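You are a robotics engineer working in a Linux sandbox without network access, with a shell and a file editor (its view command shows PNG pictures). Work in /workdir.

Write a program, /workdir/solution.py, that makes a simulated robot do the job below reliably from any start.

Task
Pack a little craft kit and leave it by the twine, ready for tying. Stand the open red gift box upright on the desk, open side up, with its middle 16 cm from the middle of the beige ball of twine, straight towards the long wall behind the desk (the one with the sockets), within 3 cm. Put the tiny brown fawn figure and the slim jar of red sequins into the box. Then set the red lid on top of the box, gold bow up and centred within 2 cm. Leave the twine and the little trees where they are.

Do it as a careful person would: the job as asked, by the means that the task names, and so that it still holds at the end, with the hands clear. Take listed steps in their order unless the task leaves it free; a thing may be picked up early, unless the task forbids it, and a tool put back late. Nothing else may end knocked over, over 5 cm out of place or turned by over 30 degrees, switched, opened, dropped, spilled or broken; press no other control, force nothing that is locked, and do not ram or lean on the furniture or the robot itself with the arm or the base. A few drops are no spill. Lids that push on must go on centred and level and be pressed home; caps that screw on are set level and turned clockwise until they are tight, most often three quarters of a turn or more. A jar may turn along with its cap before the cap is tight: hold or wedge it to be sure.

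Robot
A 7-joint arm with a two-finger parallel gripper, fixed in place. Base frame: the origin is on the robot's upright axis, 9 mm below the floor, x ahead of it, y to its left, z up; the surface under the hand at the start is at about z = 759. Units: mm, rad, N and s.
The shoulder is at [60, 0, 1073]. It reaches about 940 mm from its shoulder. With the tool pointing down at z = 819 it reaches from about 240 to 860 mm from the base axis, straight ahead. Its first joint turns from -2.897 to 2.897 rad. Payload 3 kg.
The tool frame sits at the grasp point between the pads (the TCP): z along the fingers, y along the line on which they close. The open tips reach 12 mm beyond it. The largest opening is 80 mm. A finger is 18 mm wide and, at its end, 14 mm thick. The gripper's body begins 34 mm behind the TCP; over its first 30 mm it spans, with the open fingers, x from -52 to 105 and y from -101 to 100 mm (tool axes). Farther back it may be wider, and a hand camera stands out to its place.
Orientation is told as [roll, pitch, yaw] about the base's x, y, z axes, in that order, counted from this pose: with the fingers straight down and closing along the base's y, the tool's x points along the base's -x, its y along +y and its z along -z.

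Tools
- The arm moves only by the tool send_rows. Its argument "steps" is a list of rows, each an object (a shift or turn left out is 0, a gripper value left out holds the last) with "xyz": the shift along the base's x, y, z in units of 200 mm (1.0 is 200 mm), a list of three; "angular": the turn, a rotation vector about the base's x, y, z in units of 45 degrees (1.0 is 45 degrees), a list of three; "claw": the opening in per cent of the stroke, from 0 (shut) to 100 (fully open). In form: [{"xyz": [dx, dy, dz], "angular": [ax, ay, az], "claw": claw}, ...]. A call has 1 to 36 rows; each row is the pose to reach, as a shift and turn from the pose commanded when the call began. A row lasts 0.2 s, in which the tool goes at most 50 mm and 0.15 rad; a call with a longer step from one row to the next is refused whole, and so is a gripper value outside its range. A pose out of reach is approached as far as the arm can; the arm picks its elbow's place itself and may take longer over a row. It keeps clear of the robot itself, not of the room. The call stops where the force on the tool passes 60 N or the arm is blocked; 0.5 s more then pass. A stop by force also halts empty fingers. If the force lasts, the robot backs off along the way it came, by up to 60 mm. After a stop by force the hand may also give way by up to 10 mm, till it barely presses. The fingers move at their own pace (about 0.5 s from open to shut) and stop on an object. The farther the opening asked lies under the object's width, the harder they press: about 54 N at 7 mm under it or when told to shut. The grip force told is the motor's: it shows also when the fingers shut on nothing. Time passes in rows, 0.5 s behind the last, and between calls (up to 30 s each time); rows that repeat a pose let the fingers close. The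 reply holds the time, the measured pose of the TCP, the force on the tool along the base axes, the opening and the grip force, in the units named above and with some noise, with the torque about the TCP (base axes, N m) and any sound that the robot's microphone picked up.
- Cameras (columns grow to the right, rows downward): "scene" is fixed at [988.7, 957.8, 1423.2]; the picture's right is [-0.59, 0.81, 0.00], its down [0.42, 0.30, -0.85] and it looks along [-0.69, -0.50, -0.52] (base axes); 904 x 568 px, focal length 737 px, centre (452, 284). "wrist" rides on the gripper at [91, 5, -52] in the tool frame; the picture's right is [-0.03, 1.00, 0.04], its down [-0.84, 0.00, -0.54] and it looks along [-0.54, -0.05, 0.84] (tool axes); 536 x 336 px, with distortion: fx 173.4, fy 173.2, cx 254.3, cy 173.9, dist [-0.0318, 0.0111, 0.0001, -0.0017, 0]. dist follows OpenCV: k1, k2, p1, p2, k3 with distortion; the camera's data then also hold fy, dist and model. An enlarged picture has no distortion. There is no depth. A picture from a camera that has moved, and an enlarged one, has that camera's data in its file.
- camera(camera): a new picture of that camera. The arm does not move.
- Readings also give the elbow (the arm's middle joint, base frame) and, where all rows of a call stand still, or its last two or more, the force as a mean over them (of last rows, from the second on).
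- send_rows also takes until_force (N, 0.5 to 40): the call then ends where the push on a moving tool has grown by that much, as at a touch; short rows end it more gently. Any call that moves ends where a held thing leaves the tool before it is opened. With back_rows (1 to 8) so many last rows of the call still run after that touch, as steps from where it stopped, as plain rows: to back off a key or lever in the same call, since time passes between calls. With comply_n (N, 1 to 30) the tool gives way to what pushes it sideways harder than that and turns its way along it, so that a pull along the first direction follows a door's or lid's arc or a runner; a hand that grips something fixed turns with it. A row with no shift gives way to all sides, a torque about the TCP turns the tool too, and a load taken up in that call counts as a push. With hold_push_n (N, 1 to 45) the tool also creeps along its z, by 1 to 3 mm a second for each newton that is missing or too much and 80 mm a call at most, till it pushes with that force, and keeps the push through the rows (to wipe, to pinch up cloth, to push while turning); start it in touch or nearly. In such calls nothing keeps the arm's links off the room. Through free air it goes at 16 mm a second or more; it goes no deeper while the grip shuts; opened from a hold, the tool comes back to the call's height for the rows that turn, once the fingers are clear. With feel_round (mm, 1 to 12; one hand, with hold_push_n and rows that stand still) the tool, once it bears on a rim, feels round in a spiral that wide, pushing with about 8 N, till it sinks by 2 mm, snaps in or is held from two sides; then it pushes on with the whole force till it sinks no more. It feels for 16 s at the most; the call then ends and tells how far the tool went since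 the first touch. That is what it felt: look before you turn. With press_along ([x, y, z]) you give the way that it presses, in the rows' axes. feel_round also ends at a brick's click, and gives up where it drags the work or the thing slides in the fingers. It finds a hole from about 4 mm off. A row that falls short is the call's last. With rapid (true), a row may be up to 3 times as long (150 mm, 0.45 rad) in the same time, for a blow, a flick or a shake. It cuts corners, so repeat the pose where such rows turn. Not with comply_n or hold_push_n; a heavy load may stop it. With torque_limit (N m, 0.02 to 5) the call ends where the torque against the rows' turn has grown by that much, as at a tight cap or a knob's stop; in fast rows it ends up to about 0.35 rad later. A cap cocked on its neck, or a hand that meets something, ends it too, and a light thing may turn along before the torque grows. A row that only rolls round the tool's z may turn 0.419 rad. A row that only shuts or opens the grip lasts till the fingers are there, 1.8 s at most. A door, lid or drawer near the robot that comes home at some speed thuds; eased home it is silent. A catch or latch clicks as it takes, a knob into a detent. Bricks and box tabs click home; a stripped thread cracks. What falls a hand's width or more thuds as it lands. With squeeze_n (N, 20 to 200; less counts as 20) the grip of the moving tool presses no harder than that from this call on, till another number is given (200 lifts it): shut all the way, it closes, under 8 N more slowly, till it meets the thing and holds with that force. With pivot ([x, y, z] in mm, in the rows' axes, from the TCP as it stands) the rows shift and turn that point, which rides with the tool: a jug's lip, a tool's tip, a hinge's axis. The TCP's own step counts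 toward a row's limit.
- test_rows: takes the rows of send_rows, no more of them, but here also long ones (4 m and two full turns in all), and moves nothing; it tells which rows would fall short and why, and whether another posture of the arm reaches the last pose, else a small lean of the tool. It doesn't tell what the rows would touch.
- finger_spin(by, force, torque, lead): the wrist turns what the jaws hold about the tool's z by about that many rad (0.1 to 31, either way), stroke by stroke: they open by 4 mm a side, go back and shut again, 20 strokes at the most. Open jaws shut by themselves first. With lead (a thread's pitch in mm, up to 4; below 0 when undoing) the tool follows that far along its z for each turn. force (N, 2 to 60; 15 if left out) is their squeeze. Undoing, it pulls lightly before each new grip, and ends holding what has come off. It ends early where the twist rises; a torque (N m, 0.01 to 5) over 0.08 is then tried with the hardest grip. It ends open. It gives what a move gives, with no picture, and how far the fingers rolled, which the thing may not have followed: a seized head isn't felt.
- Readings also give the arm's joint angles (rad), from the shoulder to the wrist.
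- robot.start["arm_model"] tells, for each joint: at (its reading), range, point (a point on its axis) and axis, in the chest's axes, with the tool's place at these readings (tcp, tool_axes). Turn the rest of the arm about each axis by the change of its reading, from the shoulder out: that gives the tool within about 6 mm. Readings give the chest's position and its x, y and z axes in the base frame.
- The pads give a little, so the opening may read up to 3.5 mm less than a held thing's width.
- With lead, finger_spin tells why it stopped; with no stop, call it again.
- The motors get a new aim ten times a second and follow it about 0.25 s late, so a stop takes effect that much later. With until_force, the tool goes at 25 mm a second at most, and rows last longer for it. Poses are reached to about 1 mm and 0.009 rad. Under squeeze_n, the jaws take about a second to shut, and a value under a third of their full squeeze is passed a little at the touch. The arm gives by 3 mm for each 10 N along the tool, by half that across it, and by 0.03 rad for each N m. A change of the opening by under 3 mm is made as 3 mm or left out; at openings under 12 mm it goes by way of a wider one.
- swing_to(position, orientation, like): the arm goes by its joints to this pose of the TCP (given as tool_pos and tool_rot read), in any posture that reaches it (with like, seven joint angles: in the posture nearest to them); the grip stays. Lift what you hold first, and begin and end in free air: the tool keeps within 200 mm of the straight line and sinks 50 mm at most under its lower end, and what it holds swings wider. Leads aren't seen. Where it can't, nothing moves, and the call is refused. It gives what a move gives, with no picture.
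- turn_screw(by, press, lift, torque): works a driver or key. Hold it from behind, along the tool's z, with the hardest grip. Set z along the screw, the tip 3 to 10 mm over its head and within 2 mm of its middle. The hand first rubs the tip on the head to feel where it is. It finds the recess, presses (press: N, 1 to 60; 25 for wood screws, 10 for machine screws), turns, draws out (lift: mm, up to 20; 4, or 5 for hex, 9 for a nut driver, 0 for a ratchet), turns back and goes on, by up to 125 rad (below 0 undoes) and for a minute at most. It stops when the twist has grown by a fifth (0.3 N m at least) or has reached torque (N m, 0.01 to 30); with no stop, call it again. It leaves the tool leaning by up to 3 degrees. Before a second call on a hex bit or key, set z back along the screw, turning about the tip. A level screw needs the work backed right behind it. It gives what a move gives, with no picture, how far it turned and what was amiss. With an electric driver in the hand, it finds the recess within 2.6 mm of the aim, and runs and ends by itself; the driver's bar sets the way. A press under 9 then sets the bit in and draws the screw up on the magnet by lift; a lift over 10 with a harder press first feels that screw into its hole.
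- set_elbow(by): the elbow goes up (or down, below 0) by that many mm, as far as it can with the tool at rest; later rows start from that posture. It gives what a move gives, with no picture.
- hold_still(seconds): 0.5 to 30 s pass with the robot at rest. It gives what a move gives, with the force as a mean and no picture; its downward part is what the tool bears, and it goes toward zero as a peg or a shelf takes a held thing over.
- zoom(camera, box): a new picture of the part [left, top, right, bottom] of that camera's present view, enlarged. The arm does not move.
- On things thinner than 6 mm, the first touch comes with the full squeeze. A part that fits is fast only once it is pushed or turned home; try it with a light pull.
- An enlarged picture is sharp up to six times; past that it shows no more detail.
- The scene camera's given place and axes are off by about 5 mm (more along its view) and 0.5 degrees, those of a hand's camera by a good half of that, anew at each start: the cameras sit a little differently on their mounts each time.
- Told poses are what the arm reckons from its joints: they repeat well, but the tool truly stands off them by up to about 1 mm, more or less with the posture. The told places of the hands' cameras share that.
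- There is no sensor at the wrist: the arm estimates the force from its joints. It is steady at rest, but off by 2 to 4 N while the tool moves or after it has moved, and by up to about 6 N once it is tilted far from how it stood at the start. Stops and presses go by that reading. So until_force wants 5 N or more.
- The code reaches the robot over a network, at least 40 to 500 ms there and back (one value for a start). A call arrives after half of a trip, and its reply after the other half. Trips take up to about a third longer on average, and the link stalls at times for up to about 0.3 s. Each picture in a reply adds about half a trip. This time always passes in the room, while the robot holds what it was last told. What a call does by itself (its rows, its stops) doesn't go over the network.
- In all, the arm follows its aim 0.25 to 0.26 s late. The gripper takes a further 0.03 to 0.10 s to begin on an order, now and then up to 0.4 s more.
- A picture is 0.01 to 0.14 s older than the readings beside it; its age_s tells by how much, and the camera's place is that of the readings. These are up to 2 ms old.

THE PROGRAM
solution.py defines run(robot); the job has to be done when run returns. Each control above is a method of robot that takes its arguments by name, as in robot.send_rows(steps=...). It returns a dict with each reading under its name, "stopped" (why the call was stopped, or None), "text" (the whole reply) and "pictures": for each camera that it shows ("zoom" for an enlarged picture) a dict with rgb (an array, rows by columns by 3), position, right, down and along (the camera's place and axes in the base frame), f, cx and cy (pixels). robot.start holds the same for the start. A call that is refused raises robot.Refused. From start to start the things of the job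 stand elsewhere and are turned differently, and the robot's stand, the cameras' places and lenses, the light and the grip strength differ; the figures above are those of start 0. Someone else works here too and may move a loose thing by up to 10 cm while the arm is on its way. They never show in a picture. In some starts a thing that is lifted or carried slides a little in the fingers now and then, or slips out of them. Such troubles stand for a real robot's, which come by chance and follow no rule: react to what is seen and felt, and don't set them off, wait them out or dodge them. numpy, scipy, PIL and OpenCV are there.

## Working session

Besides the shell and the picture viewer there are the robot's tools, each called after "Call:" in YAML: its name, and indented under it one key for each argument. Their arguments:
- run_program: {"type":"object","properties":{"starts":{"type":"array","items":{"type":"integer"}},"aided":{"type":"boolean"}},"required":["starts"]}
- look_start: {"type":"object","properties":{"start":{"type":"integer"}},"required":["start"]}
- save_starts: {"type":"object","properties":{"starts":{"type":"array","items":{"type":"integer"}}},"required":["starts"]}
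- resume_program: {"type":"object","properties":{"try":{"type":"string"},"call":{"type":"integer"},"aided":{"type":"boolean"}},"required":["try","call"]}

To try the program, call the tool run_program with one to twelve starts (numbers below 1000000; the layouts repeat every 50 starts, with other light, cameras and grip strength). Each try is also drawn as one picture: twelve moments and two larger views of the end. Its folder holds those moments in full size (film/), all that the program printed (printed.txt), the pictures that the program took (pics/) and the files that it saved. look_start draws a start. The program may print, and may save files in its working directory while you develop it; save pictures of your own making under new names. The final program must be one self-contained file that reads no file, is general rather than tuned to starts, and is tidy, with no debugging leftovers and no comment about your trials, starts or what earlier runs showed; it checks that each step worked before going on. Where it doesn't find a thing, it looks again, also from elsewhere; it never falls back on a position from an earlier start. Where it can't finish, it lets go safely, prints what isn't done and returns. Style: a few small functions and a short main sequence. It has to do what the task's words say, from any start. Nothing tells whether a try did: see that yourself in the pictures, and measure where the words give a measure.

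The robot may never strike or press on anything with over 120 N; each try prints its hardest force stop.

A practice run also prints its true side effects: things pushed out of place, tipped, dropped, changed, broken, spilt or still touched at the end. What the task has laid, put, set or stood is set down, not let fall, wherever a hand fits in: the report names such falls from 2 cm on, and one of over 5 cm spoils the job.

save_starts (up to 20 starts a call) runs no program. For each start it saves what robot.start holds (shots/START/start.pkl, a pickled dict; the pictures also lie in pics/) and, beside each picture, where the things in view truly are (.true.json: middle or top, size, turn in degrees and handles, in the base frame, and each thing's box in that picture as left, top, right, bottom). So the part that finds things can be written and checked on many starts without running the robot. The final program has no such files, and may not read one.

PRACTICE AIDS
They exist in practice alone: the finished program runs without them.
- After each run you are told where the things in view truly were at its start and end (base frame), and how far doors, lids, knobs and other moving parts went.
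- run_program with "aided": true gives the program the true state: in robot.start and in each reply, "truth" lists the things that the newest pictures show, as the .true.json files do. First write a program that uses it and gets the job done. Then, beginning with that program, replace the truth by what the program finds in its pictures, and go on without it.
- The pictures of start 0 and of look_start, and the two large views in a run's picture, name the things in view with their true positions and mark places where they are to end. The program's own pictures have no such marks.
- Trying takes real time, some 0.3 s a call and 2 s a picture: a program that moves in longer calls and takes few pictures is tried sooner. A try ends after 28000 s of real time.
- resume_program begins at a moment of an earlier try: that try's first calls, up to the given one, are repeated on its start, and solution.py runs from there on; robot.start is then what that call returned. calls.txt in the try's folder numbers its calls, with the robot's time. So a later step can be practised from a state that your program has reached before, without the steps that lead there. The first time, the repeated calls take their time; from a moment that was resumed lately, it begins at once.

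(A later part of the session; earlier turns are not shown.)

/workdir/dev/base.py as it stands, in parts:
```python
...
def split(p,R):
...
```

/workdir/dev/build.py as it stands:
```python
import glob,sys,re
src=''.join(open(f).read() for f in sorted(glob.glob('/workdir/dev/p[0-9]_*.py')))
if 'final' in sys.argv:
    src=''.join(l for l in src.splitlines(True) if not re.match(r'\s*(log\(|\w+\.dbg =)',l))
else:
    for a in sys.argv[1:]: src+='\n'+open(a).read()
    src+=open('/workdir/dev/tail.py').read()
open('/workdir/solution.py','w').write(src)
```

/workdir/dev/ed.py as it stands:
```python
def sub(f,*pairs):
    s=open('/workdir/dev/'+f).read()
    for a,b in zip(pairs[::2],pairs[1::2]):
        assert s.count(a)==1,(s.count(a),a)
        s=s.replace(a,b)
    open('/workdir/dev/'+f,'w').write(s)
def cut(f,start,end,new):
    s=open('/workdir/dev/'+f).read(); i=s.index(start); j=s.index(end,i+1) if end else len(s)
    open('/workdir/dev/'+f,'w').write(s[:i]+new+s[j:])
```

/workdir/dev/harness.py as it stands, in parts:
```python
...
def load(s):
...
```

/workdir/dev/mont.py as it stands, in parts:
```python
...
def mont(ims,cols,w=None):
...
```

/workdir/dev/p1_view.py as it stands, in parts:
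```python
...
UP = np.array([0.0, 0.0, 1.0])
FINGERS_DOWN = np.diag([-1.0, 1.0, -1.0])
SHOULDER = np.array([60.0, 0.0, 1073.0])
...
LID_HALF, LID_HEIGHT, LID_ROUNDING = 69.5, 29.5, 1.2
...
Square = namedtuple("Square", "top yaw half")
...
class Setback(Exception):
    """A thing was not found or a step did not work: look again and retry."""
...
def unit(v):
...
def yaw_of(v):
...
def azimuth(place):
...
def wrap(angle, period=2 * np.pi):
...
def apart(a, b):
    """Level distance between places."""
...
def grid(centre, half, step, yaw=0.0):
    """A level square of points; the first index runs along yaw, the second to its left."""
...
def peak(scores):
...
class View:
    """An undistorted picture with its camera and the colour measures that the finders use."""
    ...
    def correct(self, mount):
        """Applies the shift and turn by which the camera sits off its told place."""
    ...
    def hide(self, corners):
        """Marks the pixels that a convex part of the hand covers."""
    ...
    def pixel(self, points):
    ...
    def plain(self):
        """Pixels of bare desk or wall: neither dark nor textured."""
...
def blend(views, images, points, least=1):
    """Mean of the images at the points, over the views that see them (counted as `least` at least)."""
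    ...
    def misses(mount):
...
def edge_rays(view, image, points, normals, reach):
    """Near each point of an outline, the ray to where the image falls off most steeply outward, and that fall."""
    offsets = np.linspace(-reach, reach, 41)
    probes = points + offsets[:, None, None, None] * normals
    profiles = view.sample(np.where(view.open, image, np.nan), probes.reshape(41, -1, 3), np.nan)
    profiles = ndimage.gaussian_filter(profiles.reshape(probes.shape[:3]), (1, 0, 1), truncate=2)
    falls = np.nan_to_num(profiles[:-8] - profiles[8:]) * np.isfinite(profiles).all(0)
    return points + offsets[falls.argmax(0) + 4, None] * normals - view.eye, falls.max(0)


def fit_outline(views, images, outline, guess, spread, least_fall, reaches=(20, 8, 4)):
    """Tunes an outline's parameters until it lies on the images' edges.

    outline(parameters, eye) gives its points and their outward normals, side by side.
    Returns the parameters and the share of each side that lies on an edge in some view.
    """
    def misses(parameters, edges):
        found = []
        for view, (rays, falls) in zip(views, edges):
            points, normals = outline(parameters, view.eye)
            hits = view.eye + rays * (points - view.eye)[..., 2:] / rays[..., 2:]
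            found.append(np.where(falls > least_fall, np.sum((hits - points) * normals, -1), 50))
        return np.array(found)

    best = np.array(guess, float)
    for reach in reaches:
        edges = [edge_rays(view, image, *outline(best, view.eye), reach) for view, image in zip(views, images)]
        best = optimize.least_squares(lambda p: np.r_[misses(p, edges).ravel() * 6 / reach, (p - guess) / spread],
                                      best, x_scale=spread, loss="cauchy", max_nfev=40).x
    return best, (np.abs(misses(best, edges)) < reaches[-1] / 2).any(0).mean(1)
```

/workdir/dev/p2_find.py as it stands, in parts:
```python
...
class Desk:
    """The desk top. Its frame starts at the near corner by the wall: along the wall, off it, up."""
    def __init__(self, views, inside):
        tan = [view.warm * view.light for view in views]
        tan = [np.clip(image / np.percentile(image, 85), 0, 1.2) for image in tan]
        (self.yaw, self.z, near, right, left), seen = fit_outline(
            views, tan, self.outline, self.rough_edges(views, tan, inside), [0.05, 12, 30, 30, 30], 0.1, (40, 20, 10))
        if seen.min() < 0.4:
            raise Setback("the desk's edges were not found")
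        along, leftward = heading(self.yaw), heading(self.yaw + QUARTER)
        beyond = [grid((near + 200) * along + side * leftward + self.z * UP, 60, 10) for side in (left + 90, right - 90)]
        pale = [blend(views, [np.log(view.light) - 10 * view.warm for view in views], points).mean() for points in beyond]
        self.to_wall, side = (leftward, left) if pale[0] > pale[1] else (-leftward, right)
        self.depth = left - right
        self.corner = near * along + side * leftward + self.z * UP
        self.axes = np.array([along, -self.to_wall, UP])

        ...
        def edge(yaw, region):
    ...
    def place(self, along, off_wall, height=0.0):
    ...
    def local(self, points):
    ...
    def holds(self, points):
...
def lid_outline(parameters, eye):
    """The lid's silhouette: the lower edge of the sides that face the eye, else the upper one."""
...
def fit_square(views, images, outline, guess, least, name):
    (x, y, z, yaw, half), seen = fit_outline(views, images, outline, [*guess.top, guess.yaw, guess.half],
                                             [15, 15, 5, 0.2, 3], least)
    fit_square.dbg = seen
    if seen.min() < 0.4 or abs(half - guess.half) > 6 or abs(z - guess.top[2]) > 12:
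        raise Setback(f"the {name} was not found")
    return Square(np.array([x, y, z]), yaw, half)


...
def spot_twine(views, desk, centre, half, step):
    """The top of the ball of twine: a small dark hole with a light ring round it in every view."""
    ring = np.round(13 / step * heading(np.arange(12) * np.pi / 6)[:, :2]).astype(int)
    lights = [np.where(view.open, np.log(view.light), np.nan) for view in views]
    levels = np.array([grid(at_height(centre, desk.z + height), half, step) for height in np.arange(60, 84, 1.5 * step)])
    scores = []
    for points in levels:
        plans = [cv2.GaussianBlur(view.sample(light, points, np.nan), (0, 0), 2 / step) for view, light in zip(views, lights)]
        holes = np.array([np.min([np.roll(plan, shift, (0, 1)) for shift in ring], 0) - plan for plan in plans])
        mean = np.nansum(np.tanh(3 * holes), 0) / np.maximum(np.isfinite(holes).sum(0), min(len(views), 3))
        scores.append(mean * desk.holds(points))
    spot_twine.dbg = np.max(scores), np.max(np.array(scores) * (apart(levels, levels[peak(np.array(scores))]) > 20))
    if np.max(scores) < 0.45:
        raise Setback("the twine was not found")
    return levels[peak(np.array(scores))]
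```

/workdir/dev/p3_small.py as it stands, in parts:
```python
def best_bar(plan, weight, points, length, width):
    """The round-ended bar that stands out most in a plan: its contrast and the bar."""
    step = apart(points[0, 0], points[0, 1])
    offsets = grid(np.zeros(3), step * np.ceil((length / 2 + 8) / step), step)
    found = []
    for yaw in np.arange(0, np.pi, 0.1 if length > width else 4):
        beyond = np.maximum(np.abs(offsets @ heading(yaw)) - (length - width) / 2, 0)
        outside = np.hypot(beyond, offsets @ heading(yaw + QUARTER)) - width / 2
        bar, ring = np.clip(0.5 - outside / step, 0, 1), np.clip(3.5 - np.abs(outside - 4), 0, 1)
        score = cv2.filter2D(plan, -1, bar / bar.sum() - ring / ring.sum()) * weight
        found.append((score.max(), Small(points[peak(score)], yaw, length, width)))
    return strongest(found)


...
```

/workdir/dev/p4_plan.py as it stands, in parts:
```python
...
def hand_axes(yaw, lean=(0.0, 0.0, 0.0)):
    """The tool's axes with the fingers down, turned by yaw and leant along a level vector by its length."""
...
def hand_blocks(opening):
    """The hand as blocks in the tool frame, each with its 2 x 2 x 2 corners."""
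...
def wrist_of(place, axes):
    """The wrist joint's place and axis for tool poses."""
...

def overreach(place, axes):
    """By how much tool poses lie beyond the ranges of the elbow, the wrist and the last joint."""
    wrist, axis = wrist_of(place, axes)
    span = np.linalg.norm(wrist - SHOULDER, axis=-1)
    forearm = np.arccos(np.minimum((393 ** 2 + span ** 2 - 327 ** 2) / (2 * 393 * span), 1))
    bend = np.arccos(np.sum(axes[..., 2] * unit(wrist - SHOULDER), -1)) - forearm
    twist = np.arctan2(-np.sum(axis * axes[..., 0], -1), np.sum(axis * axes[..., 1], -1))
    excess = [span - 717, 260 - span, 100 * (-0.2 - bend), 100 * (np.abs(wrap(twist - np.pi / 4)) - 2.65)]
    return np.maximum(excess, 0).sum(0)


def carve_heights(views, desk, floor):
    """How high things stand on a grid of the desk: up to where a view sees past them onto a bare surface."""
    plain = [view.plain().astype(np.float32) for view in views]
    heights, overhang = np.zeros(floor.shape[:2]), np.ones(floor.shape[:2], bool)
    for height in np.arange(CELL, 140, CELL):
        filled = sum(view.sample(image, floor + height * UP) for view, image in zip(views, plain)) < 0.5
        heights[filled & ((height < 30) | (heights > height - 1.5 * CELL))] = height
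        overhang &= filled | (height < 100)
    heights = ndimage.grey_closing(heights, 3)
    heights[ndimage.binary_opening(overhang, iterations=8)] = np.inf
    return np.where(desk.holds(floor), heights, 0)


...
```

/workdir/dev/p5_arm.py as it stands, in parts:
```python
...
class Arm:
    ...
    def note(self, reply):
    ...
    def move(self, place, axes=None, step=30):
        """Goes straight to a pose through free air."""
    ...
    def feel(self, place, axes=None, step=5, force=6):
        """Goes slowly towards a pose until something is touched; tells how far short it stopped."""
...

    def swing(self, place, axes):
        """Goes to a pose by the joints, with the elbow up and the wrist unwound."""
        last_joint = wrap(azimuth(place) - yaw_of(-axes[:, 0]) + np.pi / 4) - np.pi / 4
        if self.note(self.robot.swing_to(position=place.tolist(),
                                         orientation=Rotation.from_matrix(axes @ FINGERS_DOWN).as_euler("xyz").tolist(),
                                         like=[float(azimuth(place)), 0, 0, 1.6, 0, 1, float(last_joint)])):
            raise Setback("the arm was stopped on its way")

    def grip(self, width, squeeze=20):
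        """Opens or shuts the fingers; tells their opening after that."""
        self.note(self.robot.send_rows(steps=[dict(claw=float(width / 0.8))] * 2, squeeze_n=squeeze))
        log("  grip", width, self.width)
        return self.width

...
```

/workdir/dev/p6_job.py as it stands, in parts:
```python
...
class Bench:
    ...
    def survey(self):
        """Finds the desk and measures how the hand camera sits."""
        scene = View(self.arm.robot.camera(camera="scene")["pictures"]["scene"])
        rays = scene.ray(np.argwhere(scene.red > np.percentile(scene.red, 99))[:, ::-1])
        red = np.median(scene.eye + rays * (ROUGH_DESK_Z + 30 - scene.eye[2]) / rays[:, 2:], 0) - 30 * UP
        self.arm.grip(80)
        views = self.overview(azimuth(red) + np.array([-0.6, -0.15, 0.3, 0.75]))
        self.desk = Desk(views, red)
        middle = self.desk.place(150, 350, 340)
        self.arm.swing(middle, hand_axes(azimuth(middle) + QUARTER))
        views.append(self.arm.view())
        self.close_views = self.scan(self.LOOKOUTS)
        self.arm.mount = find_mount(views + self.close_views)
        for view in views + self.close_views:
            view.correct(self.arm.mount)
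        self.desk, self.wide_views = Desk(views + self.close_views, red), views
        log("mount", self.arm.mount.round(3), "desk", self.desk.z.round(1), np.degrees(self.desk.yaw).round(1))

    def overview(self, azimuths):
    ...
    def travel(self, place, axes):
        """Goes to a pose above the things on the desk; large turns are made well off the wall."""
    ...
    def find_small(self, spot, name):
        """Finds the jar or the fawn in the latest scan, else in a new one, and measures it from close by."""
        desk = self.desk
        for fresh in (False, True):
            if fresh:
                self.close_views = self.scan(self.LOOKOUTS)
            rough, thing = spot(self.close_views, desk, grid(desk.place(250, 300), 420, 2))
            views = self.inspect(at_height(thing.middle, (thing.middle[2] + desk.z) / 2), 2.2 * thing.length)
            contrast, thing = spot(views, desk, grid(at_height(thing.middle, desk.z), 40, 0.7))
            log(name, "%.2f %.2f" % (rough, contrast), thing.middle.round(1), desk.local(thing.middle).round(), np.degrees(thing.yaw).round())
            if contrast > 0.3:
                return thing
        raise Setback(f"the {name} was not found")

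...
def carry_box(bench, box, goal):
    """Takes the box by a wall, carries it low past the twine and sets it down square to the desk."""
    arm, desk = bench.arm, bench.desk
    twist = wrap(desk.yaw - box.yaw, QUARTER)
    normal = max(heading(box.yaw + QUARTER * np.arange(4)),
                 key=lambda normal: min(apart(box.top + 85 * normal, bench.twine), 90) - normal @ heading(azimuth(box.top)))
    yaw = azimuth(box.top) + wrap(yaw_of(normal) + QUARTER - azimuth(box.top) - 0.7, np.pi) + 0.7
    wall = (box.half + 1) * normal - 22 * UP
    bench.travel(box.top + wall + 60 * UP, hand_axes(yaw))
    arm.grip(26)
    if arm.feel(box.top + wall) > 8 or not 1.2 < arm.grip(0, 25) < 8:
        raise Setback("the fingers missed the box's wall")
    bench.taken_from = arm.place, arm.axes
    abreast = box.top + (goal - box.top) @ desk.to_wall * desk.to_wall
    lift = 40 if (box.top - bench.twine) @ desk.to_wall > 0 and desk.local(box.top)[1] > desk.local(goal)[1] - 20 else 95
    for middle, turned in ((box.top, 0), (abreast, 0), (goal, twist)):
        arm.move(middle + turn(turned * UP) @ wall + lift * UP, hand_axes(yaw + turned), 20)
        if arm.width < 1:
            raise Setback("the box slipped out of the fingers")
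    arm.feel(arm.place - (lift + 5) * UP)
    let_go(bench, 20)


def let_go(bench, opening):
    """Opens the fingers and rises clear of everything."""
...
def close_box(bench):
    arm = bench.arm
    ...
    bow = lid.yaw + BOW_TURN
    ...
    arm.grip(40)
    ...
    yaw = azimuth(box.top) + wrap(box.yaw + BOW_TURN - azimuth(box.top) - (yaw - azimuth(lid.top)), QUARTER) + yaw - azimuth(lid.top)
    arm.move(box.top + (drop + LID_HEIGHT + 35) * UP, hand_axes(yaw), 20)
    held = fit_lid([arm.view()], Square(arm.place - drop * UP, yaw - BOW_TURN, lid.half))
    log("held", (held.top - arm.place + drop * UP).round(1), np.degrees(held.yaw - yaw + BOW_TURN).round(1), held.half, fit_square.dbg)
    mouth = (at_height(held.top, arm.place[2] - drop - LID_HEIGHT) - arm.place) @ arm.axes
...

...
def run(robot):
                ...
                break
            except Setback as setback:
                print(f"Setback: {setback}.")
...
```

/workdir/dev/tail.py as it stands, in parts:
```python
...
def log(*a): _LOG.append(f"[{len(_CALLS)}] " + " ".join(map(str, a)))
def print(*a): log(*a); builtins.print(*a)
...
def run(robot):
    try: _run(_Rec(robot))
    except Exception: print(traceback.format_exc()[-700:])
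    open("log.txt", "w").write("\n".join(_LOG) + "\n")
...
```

```bash
cd /workdir/dev; python3 - <<'E'
import pickle
st,C=pickle.load(open('../runs/013_start3/log.pkl','rb'))
print(C[-1][1]); print(C[-3][1], C[-3][2]['text'])
E
```

```text
{'position': [348.97195983326924, 256.2965138657856, 969.2275523280248], 'orientation': [0.0, 0.0, 0.7255443143790801], 'like': [0.7255443143790801, 0, 0, 1.6, 0, 1, 0.0]}
{'position': [467.2702537460886, 329.13547086900064, 1079.2275523280248], 'orientation': [0.0, 0.0, 2.2504870849137117], 'like': [0.6796907581188152, 0, 0, 1.6, 0, 1, -1.5707963267948966]} time: 12.0
tool_pos: [467.6, 328.8, 1079.4]
tool_rot: [-0.002, 0.002, 2.251]
wrist_force: [-0.2, -0.9, 1.1]
wrist_torque: [0.16, 0.02, -0.06]
gripper_width: 79.9
grasp_force: 0.1
joint angles: [0.639, -0.079, 0.04, 2.14, 0.002, 1.079, -1.573]
elbow: [103.9, 36.9, 1394.0]
chest position: [0.1, -0.0, 1073.0]
chest axes: [[1.0, 0.0, 0.0], [0.0, 1.0, 0.0], [0.0, 0.0, 1.0]]
```

View /workdir/runs/013_start3/film.png

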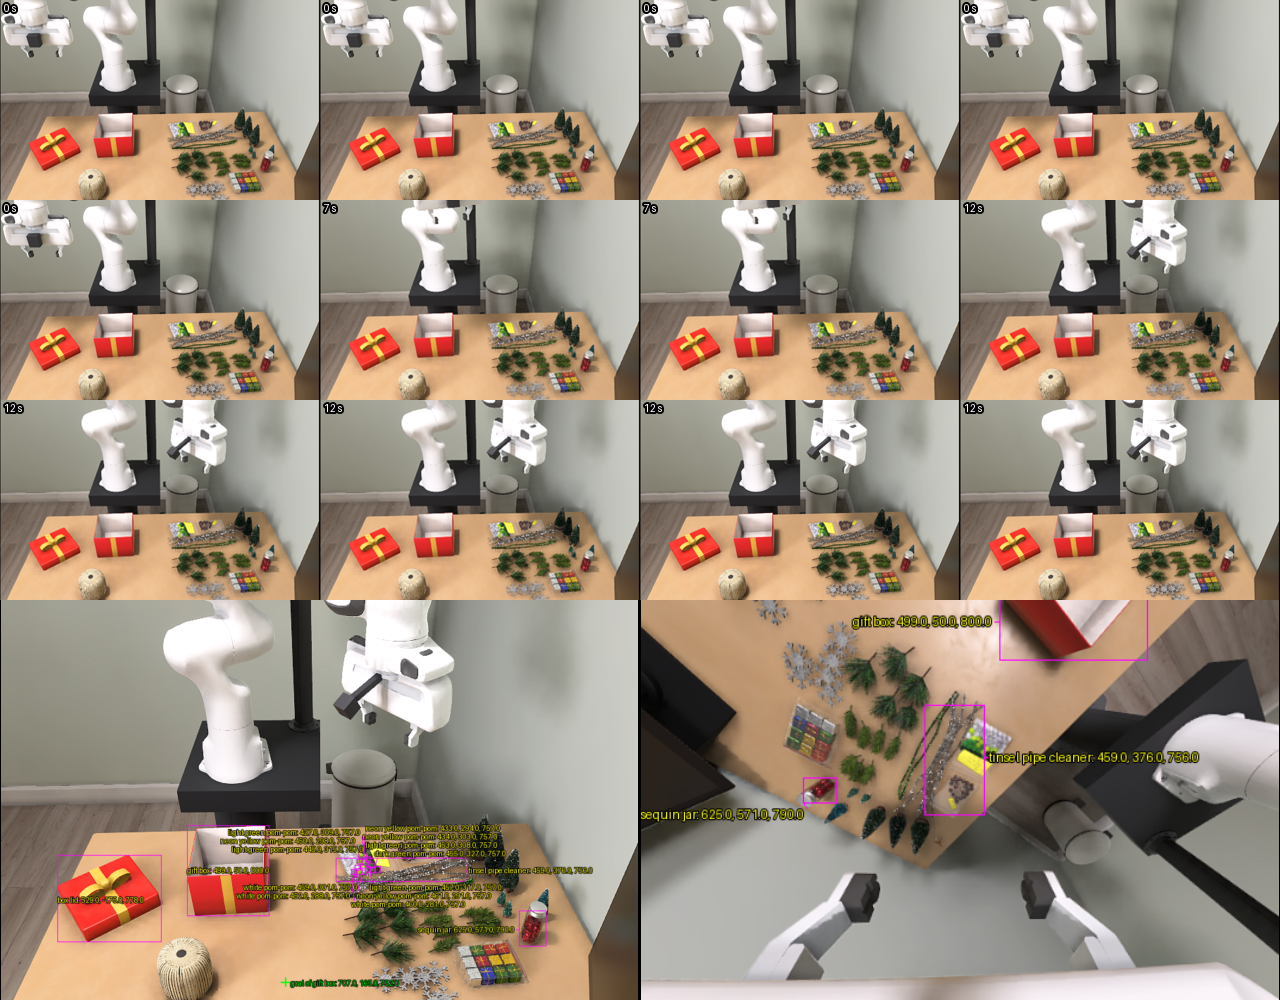

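```bash
cd /workdir/dev; cat > x1.py <<'E'
def run(robot):
    home=dict(position=[467.3,329.1,1079.2],orientation=[0,0,2.25],like=[0.68,0,0,1.6,0,1,-1.57])
    for p,like in (([349,256,969],[.725,0,0,1.6,0,1,0]),([349,256,969],[.725,-.3,0,2.7,0,.75,0]),([349,256,969],None),([349,256,1020],[.725,0,0,1.6,0,1,0]),([390,290,969],[.725,0,0,1.6,0,1,0])):
        try:
            r=robot.swing_to(position=p,orientation=[0,0,.725],**(dict(like=like) if like else {})); print(p,like,r['joint angles'],r['time'])
            robot.swing_to(**home)
        except robot.Refused as e: print(p,like,e)
E
python3 build.py x1.py
```

```text
(no output)
```

Call:
resume_program:
  try: "013_start3"
  call: 11

```text
start 3: the program ran to its end; ended at 29 s after 8 calls; force stops 0; side effects: none; picture: runs/014_start3/film.png
truly, at the start (base frame, mm): gift box middle [499.0, 50.0, 800.0], turned -87.0 degrees; fawn figurine middle [348.0, 546.0, 766.0], turned 11.0 degrees; sequin jar middle [625.0, 571.0, 790.0], turned 14.0 degrees; box lid middle [529.0, -175.0, 778.0], turned -51.0 degrees
truly, at the end (base frame, mm): gift box middle [499.0, 50.0, 800.0], turned -87.0 degrees; sequin jar middle [625.0, 571.0, 790.0], turned 14.0 degrees; box lid middle [529.0, -175.0, 778.0], turned -51.0 degrees; dark green pom-pom middle [455.0, 327.0, 757.0], turned 1.0 degrees; light green pom-pom middle [457.0, 317.0, 757.0], turned 1.0 degrees; white pom-pom middle [459.0, 301.0, 757.0], turned 1.0 degrees; light green pom-pom middle [445.0, 315.0, 757.0], turned 1.0 degrees; light green pom-pom middle [453.0, 308.0, 757.0], turned 1.0 degrees; neon yellow pom-pom middle [461.0, 291.0, 757.0], turned 1.0 degrees; neon yellow pom-pom middle [450.0, 298.0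, 757.0], turned 1.0 degrees; white pom-pom middle [452.0, 288.0, 757.0], turned 1.0 degrees; neon yellow pom-pom middle [434.0, 303.0, 757.0], turned 1.0 degrees; light green pom-pom middle [427.0, 309.0, 757.0], turned 1.0 degrees; white pom-pom middle [460.0, 281.0, 757.0], turned 1.0 degrees; neon yellow pom-pom middle [433.0, 294.0, 757.0], turned 1.0 degrees; tinsel pipe cleaner middle [459.0, 376.0, 756.0]
[349, 256, 969] [0.725, 0, 0, 1.6, 0, 1, 0] it found no way there; nothing moved
[349, 256, 969] [0.725, -0.3, 0, 2.7, 0, 0.75, 0] [0.691, -0.333, 0.037, 2.717, 0.014, 0.759, -0.003] 14.9
[349, 256, 969] None [0.246, -0.375, 0.503, 2.712, 0.255, 0.778, -0.187] 20.5
[349, 256, 1020] [0.725, 0, 0, 1.6, 0, 1, 0] it found no way there; nothing moved
[390, 290, 969] [0.725, 0, 0, 1.6, 0, 1, 0] [0.665, -0.171, 0.058, 2.557, 0.009, 0.754, -0.007] 26.1
```

```bash
cd /workdir/dev; python3 - <<'E'
from ed import *
cut('p4_plan.py','def overreach','def carve_heights','''def posture(place, axes):
    """The joint angles, roughly, that give tool poses with the elbow up, and the span from shoulder to wrist."""
    wrist, axis = wrist_of(place, axes)
    span, way = np.linalg.norm(wrist - SHOULDER, axis=-1), unit(wrist - SHOULDER)
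    upper, fore = (np.arccos(np.clip((link ** 2 + span ** 2 - other ** 2) / (2 * link * span), -1, 1)) + crank
                   for link, other, crank in ((327, 393, 0.255), (393, 327, 0.212)))
    bend = np.arccos(np.sum(axes[..., 2] * way, -1)) - fore
    twist = np.arctan2(np.sum(axis * axes[..., 0], -1), np.sum(axis * axes[..., 1], -1))
    twist = wrap(twist + np.pi / 4) - np.pi / 4
    return [yaw_of(way), np.arccos(way[..., 2]) - upper, 0.0, upper + fore, 0.0, bend, twist], span


def overreach(place, axes):
    """By how much tool poses lie beyond the ranges of the elbow, the wrist and the last joint."""
    (*_, bend, twist), span = posture(place, axes)
    excess = [span - 717, 260 - span, 100 * (-0.4 - bend), 100 * (np.abs(twist + np.pi / 4) - 2.65)]
    return np.maximum(excess, 0).sum(0)


''')
cut('p5_arm.py','    def swing','    def grip','''    def swing(self, place, axes):
        """Goes to a pose by the joints, if it can with the elbow up and the wrist unwound."""
        pose = dict(position=place.tolist(), orientation=Rotation.from_matrix(axes @ FINGERS_DOWN).as_euler("xyz").tolist())
        try:
            reply = self.robot.swing_to(**pose, like=np.array(posture(place, axes)[0]).tolist())
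        except self.robot.Refused:
            log("swing refused")
            reply = self.robot.swing_to(**pose)
        if self.note(reply):
            raise Setback("the arm was stopped on its way")

''')
sub('p6_job.py','except Setback as setback:','except (Setback, robot.Refused) as setback:')
sub('tail.py','print(traceback.format_exc()[-700:])','log(traceback.format_exc()); print(traceback.format_exc()[-120:])')
E
python3 build.py
```

```text
(no output)
```

Call:
run_program:
  starts: [3]

```text
start 3: the program ran to its end; ended at 409 s after 306 calls; force stops 0; side effects: none; picture: runs/015_start3/film.png
truly, at the start (base frame, mm): gift box middle [499.0, 50.0, 800.0], turned -87.0 degrees; fawn figurine middle [348.0, 546.0, 766.0], turned 11.0 degrees; sequin jar middle [625.0, 571.0, 790.0], turned 14.0 degrees; box lid middle [529.0, -175.0, 778.0], turned -51.0 degrees
truly, at the end (base frame, mm): gift box middle [714.0, 165.0, 800.0], turned -89.0 degrees; craft desk top [1166.0, 332.0, 752.0], turned 1.0 degrees; sequin jar middle [679.0, 152.0, 794.0], turned -163.0 degrees; box lid middle [529.0, -175.0, 778.0], turned -52.0 degrees; ball of twine middle [711.0, 5.0, 789.0], turned 1.0 degrees; sequin jar cap middle [679.0, 152.0, 829.0], turned -163.0 degrees
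Setback: the fawn was not found.
Setback: the fawn was not found.
Not done: put the fawn into the box.
Setback: the lid was not found.
Setback: the lid was not found.
Not done: set the lid on the box.
```

```bash
cd /workdir; cat runs/015_start3/log.txt
```

```text
[2]   grip 80 79.9
[43] mount [-6.550e-01  3.035e+00 -3.073e+00 -8.000e-03 -2.000e-03 -1.000e-03] desk 748.7 1.4
[48] twine [717.6   5.5 816.2]
[52] box [499.3  50.2 846.6] 3.2
[55]   grip 26 26.2
[56]   feel False [0.2 0.2 0.2]
[57]   grip 0 3.0
[61]   feel True [0.  0.3 5.7]
[62]   grip 20 20.0
[64]   grip 80 79.9
[69] refind the open box was not found
[79] box [714.5 165.6 845.7] 1.6
[86] jar 0.47 0.64 [626.6 571.  823.7] [317. 105.  75.] 0.0
[86] grasp gap 12.2 mid [-0. -0.  3.] lean 9 roll 0.00 along 0.42
[88]   grip 46 45.9
[90]   feel False [-0.   0.5  0.8]
[91]   feel False [ 0.1 -0.9 -0.3]
[92]   feel False [ 0.2  0.2 -0. ]
[93]   grip 0 28.6
[99] box [714.  166.  846.3] 1.6
[99] release [ -3.23   0.41   0.48 -38.   -14.16 -26.  ] [3.5]
[101]   feel True [ 1.   0.3 10.7]
[102]   grip 40.6 40.5
[104]   grip 80 79.7
[139] fawn 0.54 0.23 [943.3 409.7 752.7] [630. 274.   4.] 17.0
[176] fawn 0.55 0.22 [943.2 409.1 752.7] [630. 274.   4.] 11.0
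[176] Setback: the fawn was not found.
[177]   grip 80 79.7
[179]   grip 80 79.7
[216] fawn 0.54 0.22 [943.9 409.1 752.7] [631. 274.   4.] 11.0
[253] fawn 0.55 0.22 [943.8 409.8 752.7] [631. 274.   4.] 17.0
[253] Setback: the fawn was not found.
[254]   grip 80 79.7
[256]   grip 80 79.7
[256] Not done: put the fawn into the box.
[261] box [714.4 165.7 845.3] 1.6
[265] lid [ 529.1 -174.6  779.7] 128.9
[267]   grip 40 39.7
[268]   feel True [-0.2  0.8 10.9]
[270]   grip 0 17.8
[273] Setback: the lid was not found.
[278]   feel False [-0.2  0.3  0. ]
[279]   grip 31.8 31.6
[281]   grip 80 79.9
[286] box [715.1 165.5 844.4] 1.5
[290] lid [ 529.  -174.8  778.5] 128.4
[292]   grip 40 40.0
[293]   feel True [ 1.  -0.  10.7]
[295]   grip 0 17.8
[298] Setback: the lid was not found.
[303]   feel False [ 0.7 -0.6  0.5]
[304]   grip 31.8 31.6
[306]   grip 80 79.7
[306] Not done: set the lid on the box.
```

```bash
cd /workdir/dev; cat > pics.py <<'E'
import pickle,sys,glob,numpy as np,cv2
from mont import mont
ims=[]
for a in sys.argv[2:]:
    if 'start' in a: st,C=pickle.load(open(glob.glob(f'/workdir/runs/{a}')[0]+'/log.pkl','rb')); continue
    lo,hi=(list(map(int,a.split('-')))*2)[:2] if '-' in a else (int(a),int(a))
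    for i in range(lo,hi+1):
        n,k,o=C[i-1]
        if n in('zoom','camera'):
            im=np.ascontiguousarray(list(o['pictures'].values())[0]['rgb'][...,::-1]); cv2.putText(im,str(i),(5,20),0,.6,(255,0,0),2); ims.append(im)
cv2.imwrite('/tmp/a.png',mont(ims,int(sys.argv[1]),min(536,1600//int(sys.argv[1]))))
E
python3 pics.py 3 015_start3 97-99 261 263 273 298
```

```text
(no output)
```

View /tmp/a.png

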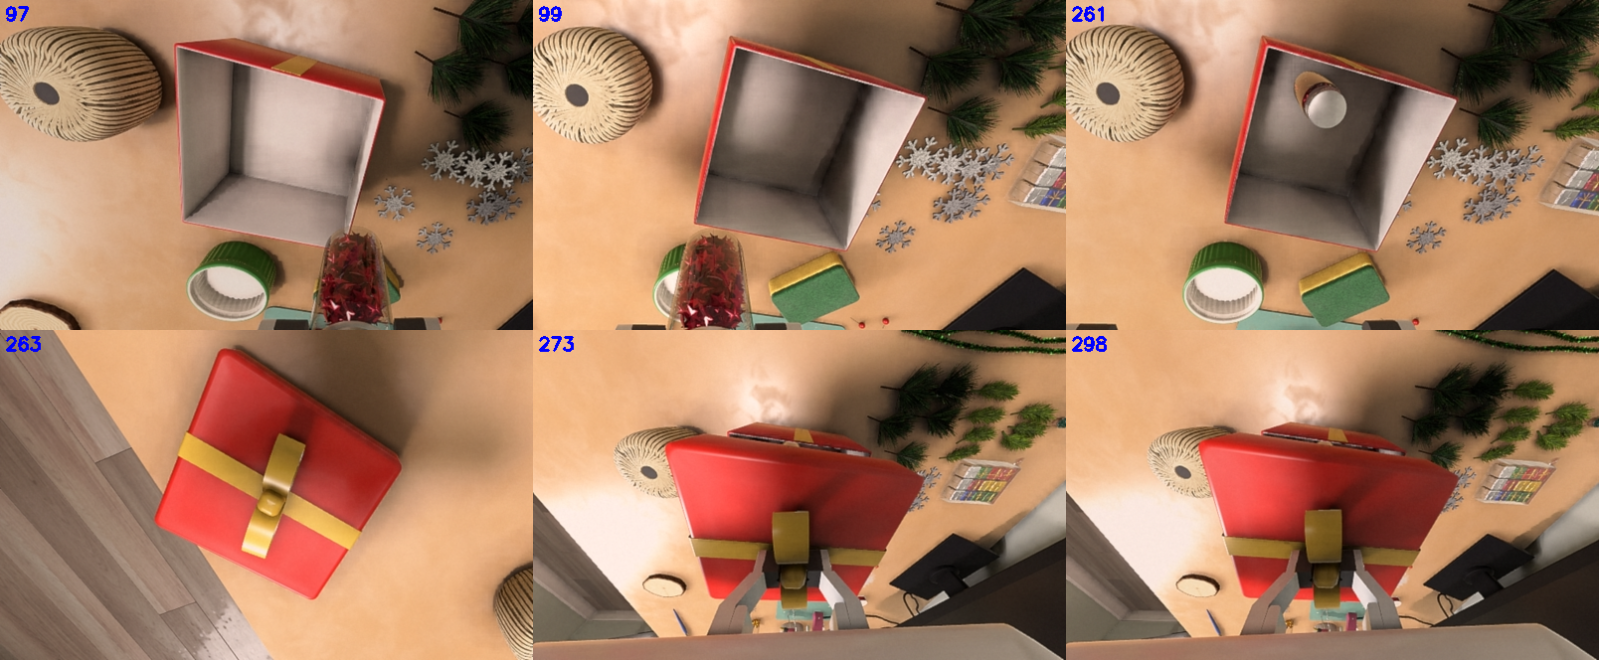

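```bash
cd /workdir/dev; python3 - <<'E'
from ed import *
sub('p1_view.py','''    falls = np.nan_to_num(profiles[:-8] - profiles[8:]) * np.isfinite(profiles).all(0)
''','''    falls = profiles[:-8] - profiles[8:]
''','''    return best, (np.abs(misses(best, edges)) < reaches[-1] / 2).any(0).mean(1)
''','''    on_edge = (np.abs(misses(best, edges)) < reaches[-1] / 2).any(0).sum(1)
    in_sight = np.isfinite([falls for _, falls in edges]).any(0).sum(1)
    return best, on_edge.sum() > 30 and (on_edge + 1 > 0.4 * in_sight).all()
''','Returns the parameters and the share of each side that lies on an edge in some view.','Returns the parameters and whether each side, as far as it is in sight, lies on an edge.')
sub('p2_find.py','''left), seen = fit''','''left), fits = fit''','''        if seen.min() < 0.4:''','''        if not fits:''','half), seen = fit','half), fits = fit','''    fit_square.dbg = seen
    if seen.min() < 0.4 or''','    if not fits or','np.tanh(3 * holes)','np.tanh(1.2 * holes)','np.max(scores) < 0.45','np.max(scores) < 0.2')
sub('p6_job.py','''        for view in views + self.close_views:
            view.correct(self.arm.mount)
        self.desk, self.wide_views = Desk(views + self.close_views, red), views
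        log("mount", self.arm.mount.round(3), "desk", self.desk.z.round(1), np.degrees(self.desk.yaw).round(1))
''','''        self.wide_views = views
        self.refit_desk(red)
        self.arm.mount[2] += self.desk.z - self.touch_desk()
        self.refit_desk(red)

    def refit_desk(self, inside):
        for view in self.wide_views + self.close_views:
            view.correct(self.arm.mount)
        self.desk = Desk(self.wide_views + self.close_views, inside)
        log("mount", self.arm.mount.round(3).tolist(), "desk", self.desk.z.round(1), np.degrees(self.desk.yaw).round(1))

    def touch_desk(self):
        """The desk's height, felt with the finger tips in the middle of the widest bare patch."""
        floor = grid(self.desk.place(250, self.desk.depth / 2), 480, 5)
        wood = [view.plain() & (np.abs(view.red) < 0.1) & (view.warm > 0.05) for view in self.wide_views]
        things = (blend(self.wide_views, wood, floor) < 0.55) & ndimage.binary_erosion(self.desk.holds(floor), iterations=4)
        handy = ndimage.binary_erosion(self.desk.holds(floor), iterations=8) & (np.abs(apart(floor, SHOULDER) - 560) < 200)
        spot = floor[peak(ndimage.distance_transform_edt(~things) * handy)]
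        log("touch at", self.desk.local(spot).round(), (ndimage.distance_transform_edt(~things) * handy).max() * 5)
        self.travel(spot + 200 * UP, hand_axes(azimuth(spot)))
        self.arm.grip(20)
        self.arm.move(spot + 90 * UP)
        short = self.arm.feel(spot - 4 * UP, step=4)
        height = self.arm.place[2] - 12
        let_go(self, 20)
        if not 4 < short < 28:
            raise Setback("the desk was not felt where it was seen")
        return height
''','''    arm.feel(arm.place - (lift + 5) * UP)
''','''    arm.feel(arm.place - (lift + 5) * UP)
    bench.box = Square(goal, box.yaw + twist, box.half)
''',"grid(desk.place(250, 300), 420, 2))","grid(desk.place(230, 230), 240, 2, desk.yaw))",
'''    arm.move(box.top + (drop + LID_HEIGHT + 35) * UP, hand_axes(yaw), 20)
''','''    arm.move(box.top + (drop + LID_HEIGHT + 35) * UP - 190 * bench.desk.to_wall, hand_axes(yaw), 20)
''',', held.half, fit_square.dbg)',', held.half)')
sub('p3_small.py','''    offsets = grid(np.zeros(3), step * np.ceil((length / 2 + 8) / step), step)''','''    offsets = grid(np.zeros(3), step * np.ceil((length / 2 + 8) / step), step, yaw_of(points[1, 0] - points[0, 0]))''')
E
python3 build.py
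```

```text
(no output)
```

Call:
run_program:
  starts: [3,0]

```text
start 3: the program ran to its end; ended at 452 s after 275 calls; force stops 0; side effects: none; picture: runs/016_start3/film.png
truly, at the start (base frame, mm): gift box middle [499.0, 50.0, 800.0], turned -87.0 degrees; fawn figurine middle [348.0, 546.0, 766.0], turned 11.0 degrees; sequin jar middle [625.0, 571.0, 790.0], turned 14.0 degrees; box lid middle [529.0, -175.0, 778.0], turned -51.0 degrees
truly, at the end (base frame, mm): gift box middle [710.0, 163.0, 800.0], turned -89.0 degrees; box lid middle [517.0, -95.0, 778.0], turned -51.0 degrees; ball of twine middle [711.0, 5.0, 789.0], turned 1.0 degrees; sequin jar cap middle [745.0, 178.0, 829.0], turned 0.0 degrees
Setback: the fawn did not go into the box.
Setback: the fawn did not go into the box.
Not done: put the fawn into the box.
Setback: the lid was not found.
Setback: the fingers missed the lid's knot.
Not done: set the lid on the box.

start 0: the program ran to its end; ended at 405 s after 247 calls; force stops 0; side effects: none; picture: runs/016_start0/film.png
truly, at the start (base frame, mm): gift box middle [376.0, 376.0, 807.0], turned -132.0 degrees; craft desk top [803.0, 998.0, 759.0], turned 38.0 degrees; fawn figurine middle [98.0, 830.0, 773.0], turned 177.0 degrees; sequin jar middle [230.0, 869.0, 797.0], turned 49.0 degrees; box lid middle [672.0, 264.0, 785.0], turned 156.0 degrees; ball of twine middle [550.0, 394.0, 794.0], turned 38.0 degrees
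truly, at the end (base frame, mm): gift box middle [448.0, 518.0, 807.0], turned -141.0 degrees; fawn figurine middle [103.0, 821.0, 763.0], turned 129.0 degrees; sequin jar middle [426.0, 483.0, 801.0], turned -167.0 degrees; box lid middle [719.0, 330.0, 785.0], turned 156.0 degrees; ball of twine middle [550.0, 394.0, 794.0], turned 38.0 degrees; sequin jar cap middle [426.0, 483.0, 836.0], turned -167.0 degrees; white glue pot middle [723.0, 680.0, 782.0], turned 38.0 degrees; small wood slice middle [1006.0, 579.0, 764.0], turned 38.0 degrees
Setback: the fawn did not go into the box.
Setback: the hand has no room to take the fawn.
Not done: put the fawn into the box.
Setback: the fingers missed the lid's knot.
Setback: the lid was not found.
Not done: set the lid on the box.
```

```bash
cd /workdir; cat runs/016_start{3,0}/log.txt | grep -v "grip 80"
```

```text
[43] mount [-0.571, 2.733, -3.929, -0.007, -0.002, -0.001] desk 749.5 1.4
[43] touch at [466. 866.   0.] 150.08331019803634
[47]   grip 20 20.0
[49]   feel True [ 0.1 -0.3 18.7]
[50]   grip 20 20.0
[52] mount [-0.571, 2.733, -6.599, -0.007, -0.002, -0.001] desk 751.4 1.3
[56] twine [713.5   5.1 824.9]
[60] box [497.6  50.2 849.6] 3.3
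[63]   grip 26 26.2
[64]   feel False [0.3 0.3 0.3]
[65]   grip 0 3.0
[69]   feel True [-0.2  0.5  6.1]
[70]   grip 20 20.0
[77] box [708.4 164.2 848.3] 1.3
[84] jar 0.46 0.64 [626.4 571.  826.4] [318. 105.  75.] 0.0
[84] grasp gap 12.2 mid [-0.  0.  3.] lean 9 roll 0.00 along 0.42
[87]   grip 46 45.9
[89]   feel False [ 0.4 -0.6  0.7]
[90]   feel False [ 0.  -0.1 -0.5]
[91]   feel False [ 0.2 -0.1  0.8]
[92]   grip 0 27.8
[98] box [708.  163.1 850.2] 1.3
[98] release [-2.600e-01  4.200e-01  2.000e-02  3.800e+01  1.387e+01 -2.600e+01] [3.5]
[100]   feel True [0.2 0.5 9.8]
[101]   grip 39.8 40.0
[143] fawn 0.44 0.60 [348.8 547.1 766.4] [ 40. 122.  15.] 17.0
[143] grasp gap 12.7 mid [-0.  0.  5.] lean 3 roll 0.01 along 0.10
[146]   grip 34 34.3
[148]   feel False [ 0.1  0.  -0.8]
[149]   feel False [ 0.2 -0.2 -0.2]
[150]   feel False [ 0.2 -0.6 -0.2]
[151]   grip 0 6.5
[157] box [707.9 163.9 849.7] 1.4
[157] release [ 6.430e+00 -2.000e-02  0.000e+00 -3.602e+01 -2.051e+01 -7.000e+01] [-2.5]
[159]   feel True [ 0.4  0.5 36.1]
[159] Setback: the fawn did not go into the box.
[164]   feel False [0.4 0.  0. ]
[165]   grip 20.2 20.2
[209] fawn 0.41 0.58 [350.9 545.2 766.4] [ 42. 124.  15.] 29.0
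[209] grasp gap 12.5 mid [ 0. -0.  5.] lean 1 roll -0.00 along 0.00
[212]   grip 34 34.0
[214]   feel False [-0.1 -0.4 -0.2]
[215]   feel False [ 0.5  0.  -0.1]
[216]   feel False [ 0.1 -0.1  0. ]
[217]   grip 0 6.5
[223] box [707.9 164.  849.9] 1.2
[223] release [  0.27   0.2   -0.36 -21.14  -4.93 -70.  ] [-2.5]
[225]   feel True [-0.1  0.4 65.4]
[225] Setback: the fawn did not go into the box.
[230]   feel False [0.  0.6 0.3]
[231]   grip 20.5 20.5
[233] Not done: put the fawn into the box.
[238] box [708.4 163.  849.5] 1.5
[242] lid [ 527.5 -174.4  781.6] 128.8
[244]   grip 40 39.7
[245]   feel True [0.3 0.8 8.4]
[247]   grip 0 17.8
[250] Setback: the lid was not found.
[255]   feel False [-0.2  0.1 -0.1]
[256]   grip 31.8 31.6
[263] box [708.9 163.1 848.7] 1.5
[267] lid [ 527.3 -174.7  781. ] 128.1
[269]   grip 40 39.7
[270]   feel True [-0.6  0.3  8.7]
[272]   grip 0 0.0
[272] Setback: the fingers missed the lid's knot.
[273]   grip 14.0 14.0
[275] Not done: set the lid on the box.
[39] mount [-3.847, 1.126, -0.724, -0.002, -0.003, -0.003] desk 758.1 38.3
[39] touch at [ 32. 860.   0.] 166.50825805346713
[43]   grip 20 20.0
[45]   feel True [-0.  -0.3 17.3]
[46]   grip 20 20.0
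[48] mount [-3.847, 1.126, -2.009, -0.002, -0.003, -0.003] desk 759.0 38.3
[52] twine [548.7 392.4 831. ]
[56] box [375.4 374.2 857.7] 48.4
[59]   grip 26 26.0
[60]   feel False [ 0.3 -0.2 -0.2]
[61]   grip 0 3.2
[65]   feel True [ 0.3 -0.4  6.3]
[66]   grip 20 20.0
[73] box [447.6 516.8 857.6] 38.7
[80] jar 0.50 0.68 [230.7 869.  834. ] [322. 102.  75.] 0.0
[80] grasp gap 12.5 mid [0. 0. 3.] lean 28 roll -0.00 along 1.00
[82]   grip 46 45.6
[84]   feel False [-0.3  0.2 -0.3]
[85]   feel False [ 0.7 -0.   0. ]
[86]   feel False [-1.7  0.2 -0.3]
[87]   grip 0 28.0
[93] box [447.4 516.8 858.3] 38.8
[93] release [ -3.78   0.11   0.33 -38.   -12.76 -26.  ] [3.5]
[95]   feel True [0.6 0.6 8.7]
[96]   grip 40.0 40.0
[132] fawn 0.38 0.64 [ 96.6 829.5 774. ] [192.  50.  15.] 6.0
[132] grasp gap 5.0 mid [0. 0. 5.] lean 17 roll -0.17 along 0.89
[135]   grip 34 34.0
[137]   feel False [-0.7  0.4  0.3]
[138]   feel False [ 0.1  0.2 -0.1]
[139]   feel False [ 0.4  0.3 -0.1]
[140]   grip 0 6.0
[146] box [447.8 517.  857.2] 38.8
[146] release [ 9.300e-01  1.000e-02 -1.000e-02  9.350e+00  1.517e+01 -7.000e+01] [-3.5]
[148]   feel True [ 0.2  0.8 35.3]
[148] Setback: the fawn did not go into the box.
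[153]   feel False [-0.4  0.1  0.6]
[154]   grip 20.0 20.0
[190] fawn 0.18 0.50 [ 99.6 820.5 763. ] [189.  59.   4.] 126.0
[190] grasp gap -1.3 mid [0. 0. 9.] lean 8 roll -0.00 along 0.14
[190] Setback: the hand has no room to take the fawn.
[193] Not done: put the fawn into the box.
[198] box [448.  517.4 857.3] 38.7
[202] lid [671.7 262.8 789.4] 155.9
[205]   grip 40 40.0
[206]   feel True [0.5 0.6 7.8]
[208]   grip 0 0.0
[208] Setback: the fingers missed the lid's knot.
[209]   grip 14.0 14.0
[216] box [447.8 517.1 858.2] 38.7
[220] refind the lid was not found
[230] lid [719.1 329.3 789.2] 156.4
[233]   grip 40 40.0
[234]   feel True [0.1 0.5 7.8]
[236]   grip 0 17.6
[239] Setback: the lid was not found.
[244]   feel False [ 0.3  0.1 -0.2]
[245]   grip 31.6 31.6
[247] Not done: set the lid on the box.
```

```bash
cd /workdir/dev; cat > replay.py <<'E'
from harness import *
class Stop(BaseException): pass
class Replay:
    class Refused(Exception): pass
    def __init__(s,name,stop):
        s.start,s.C=pickle.load(open(glob.glob(f'/workdir/runs/{name}')[0]+'/log.pkl','rb')); s.i=0; s.stop=stop
def getlog(name): return pickle.load(open(glob.glob(f'/workdir/runs/{name}')[0]+'/log.pkl','rb'))
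def getmount(name):
    import re
    return np.array(eval(re.findall(r'mount (\[.*?\])',open(glob.glob(f'/workdir/runs/{name}')[0]+'/log.txt').read())[-1]))
def getviews(name,idx):
    st,C=getlog(name); m=getmount(name); out=[]
    for i,(n,k,o) in enumerate(C,1):
        if isinstance(o,str): continue
        if 'tool_pos' in o: p=np.array(o['tool_pos']); R=Rotation.from_euler('xyz',o['tool_rot']).as_matrix()@FINGERS_DOWN; w=o['gripper_width']
        if n=='zoom' and i in idx:
            v=View(o['pictures']['zoom']); v.correct(m); v.p,v.R,v.i=p,R,i
            for b in hand_blocks(w)[:7]: v.hide(p+b.reshape(-1,3)@R.T)
            out.append(v)
    return out
def draw(v,P,k=2,col=(0,255,0),im=None):
    if im is None: im=cv2.resize((v.rgb[...,::-1]*(.5+.5*v.open[...,None])).astype(np.uint8),None,fx=k,fy=k,interpolation=cv2.INTER_CUBIC)
    for u in v.pixel(P.reshape(-1,3)): cv2.circle(im,tuple(((u+.5)*k).astype(int).tolist()),1,col,-1)
    return im
E
cat > v.py <<'E'
from replay import *
ims=[]
for n,i in(('016_start3',250),('016_start0',239)):
    v,=getviews(n,[i]); g=[*(v.p-15.4*UP),yaw_of(-v.R[:,0])-.11,69.5]
    b,ok=fit_outline([v],[v.red.clip(0,.45)],lid_outline,g,[15,15,5,.2,3],.04); print(b-g,ok)
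    im=draw(v,lid_outline(g,v.eye)[0],col=(255,0,0)); ims.append(draw(v,lid_outline(b,v.eye)[0],im=im)[100:,200:900])
cv2.imwrite('/tmp/a.png',mont(ims,2))
E
python3 v.py
```

```text
[-0.78  0.28  2.09 -0.01 -1.04] False
[-0.87 -1.22  3.26 -0.01 -1.66] False
```

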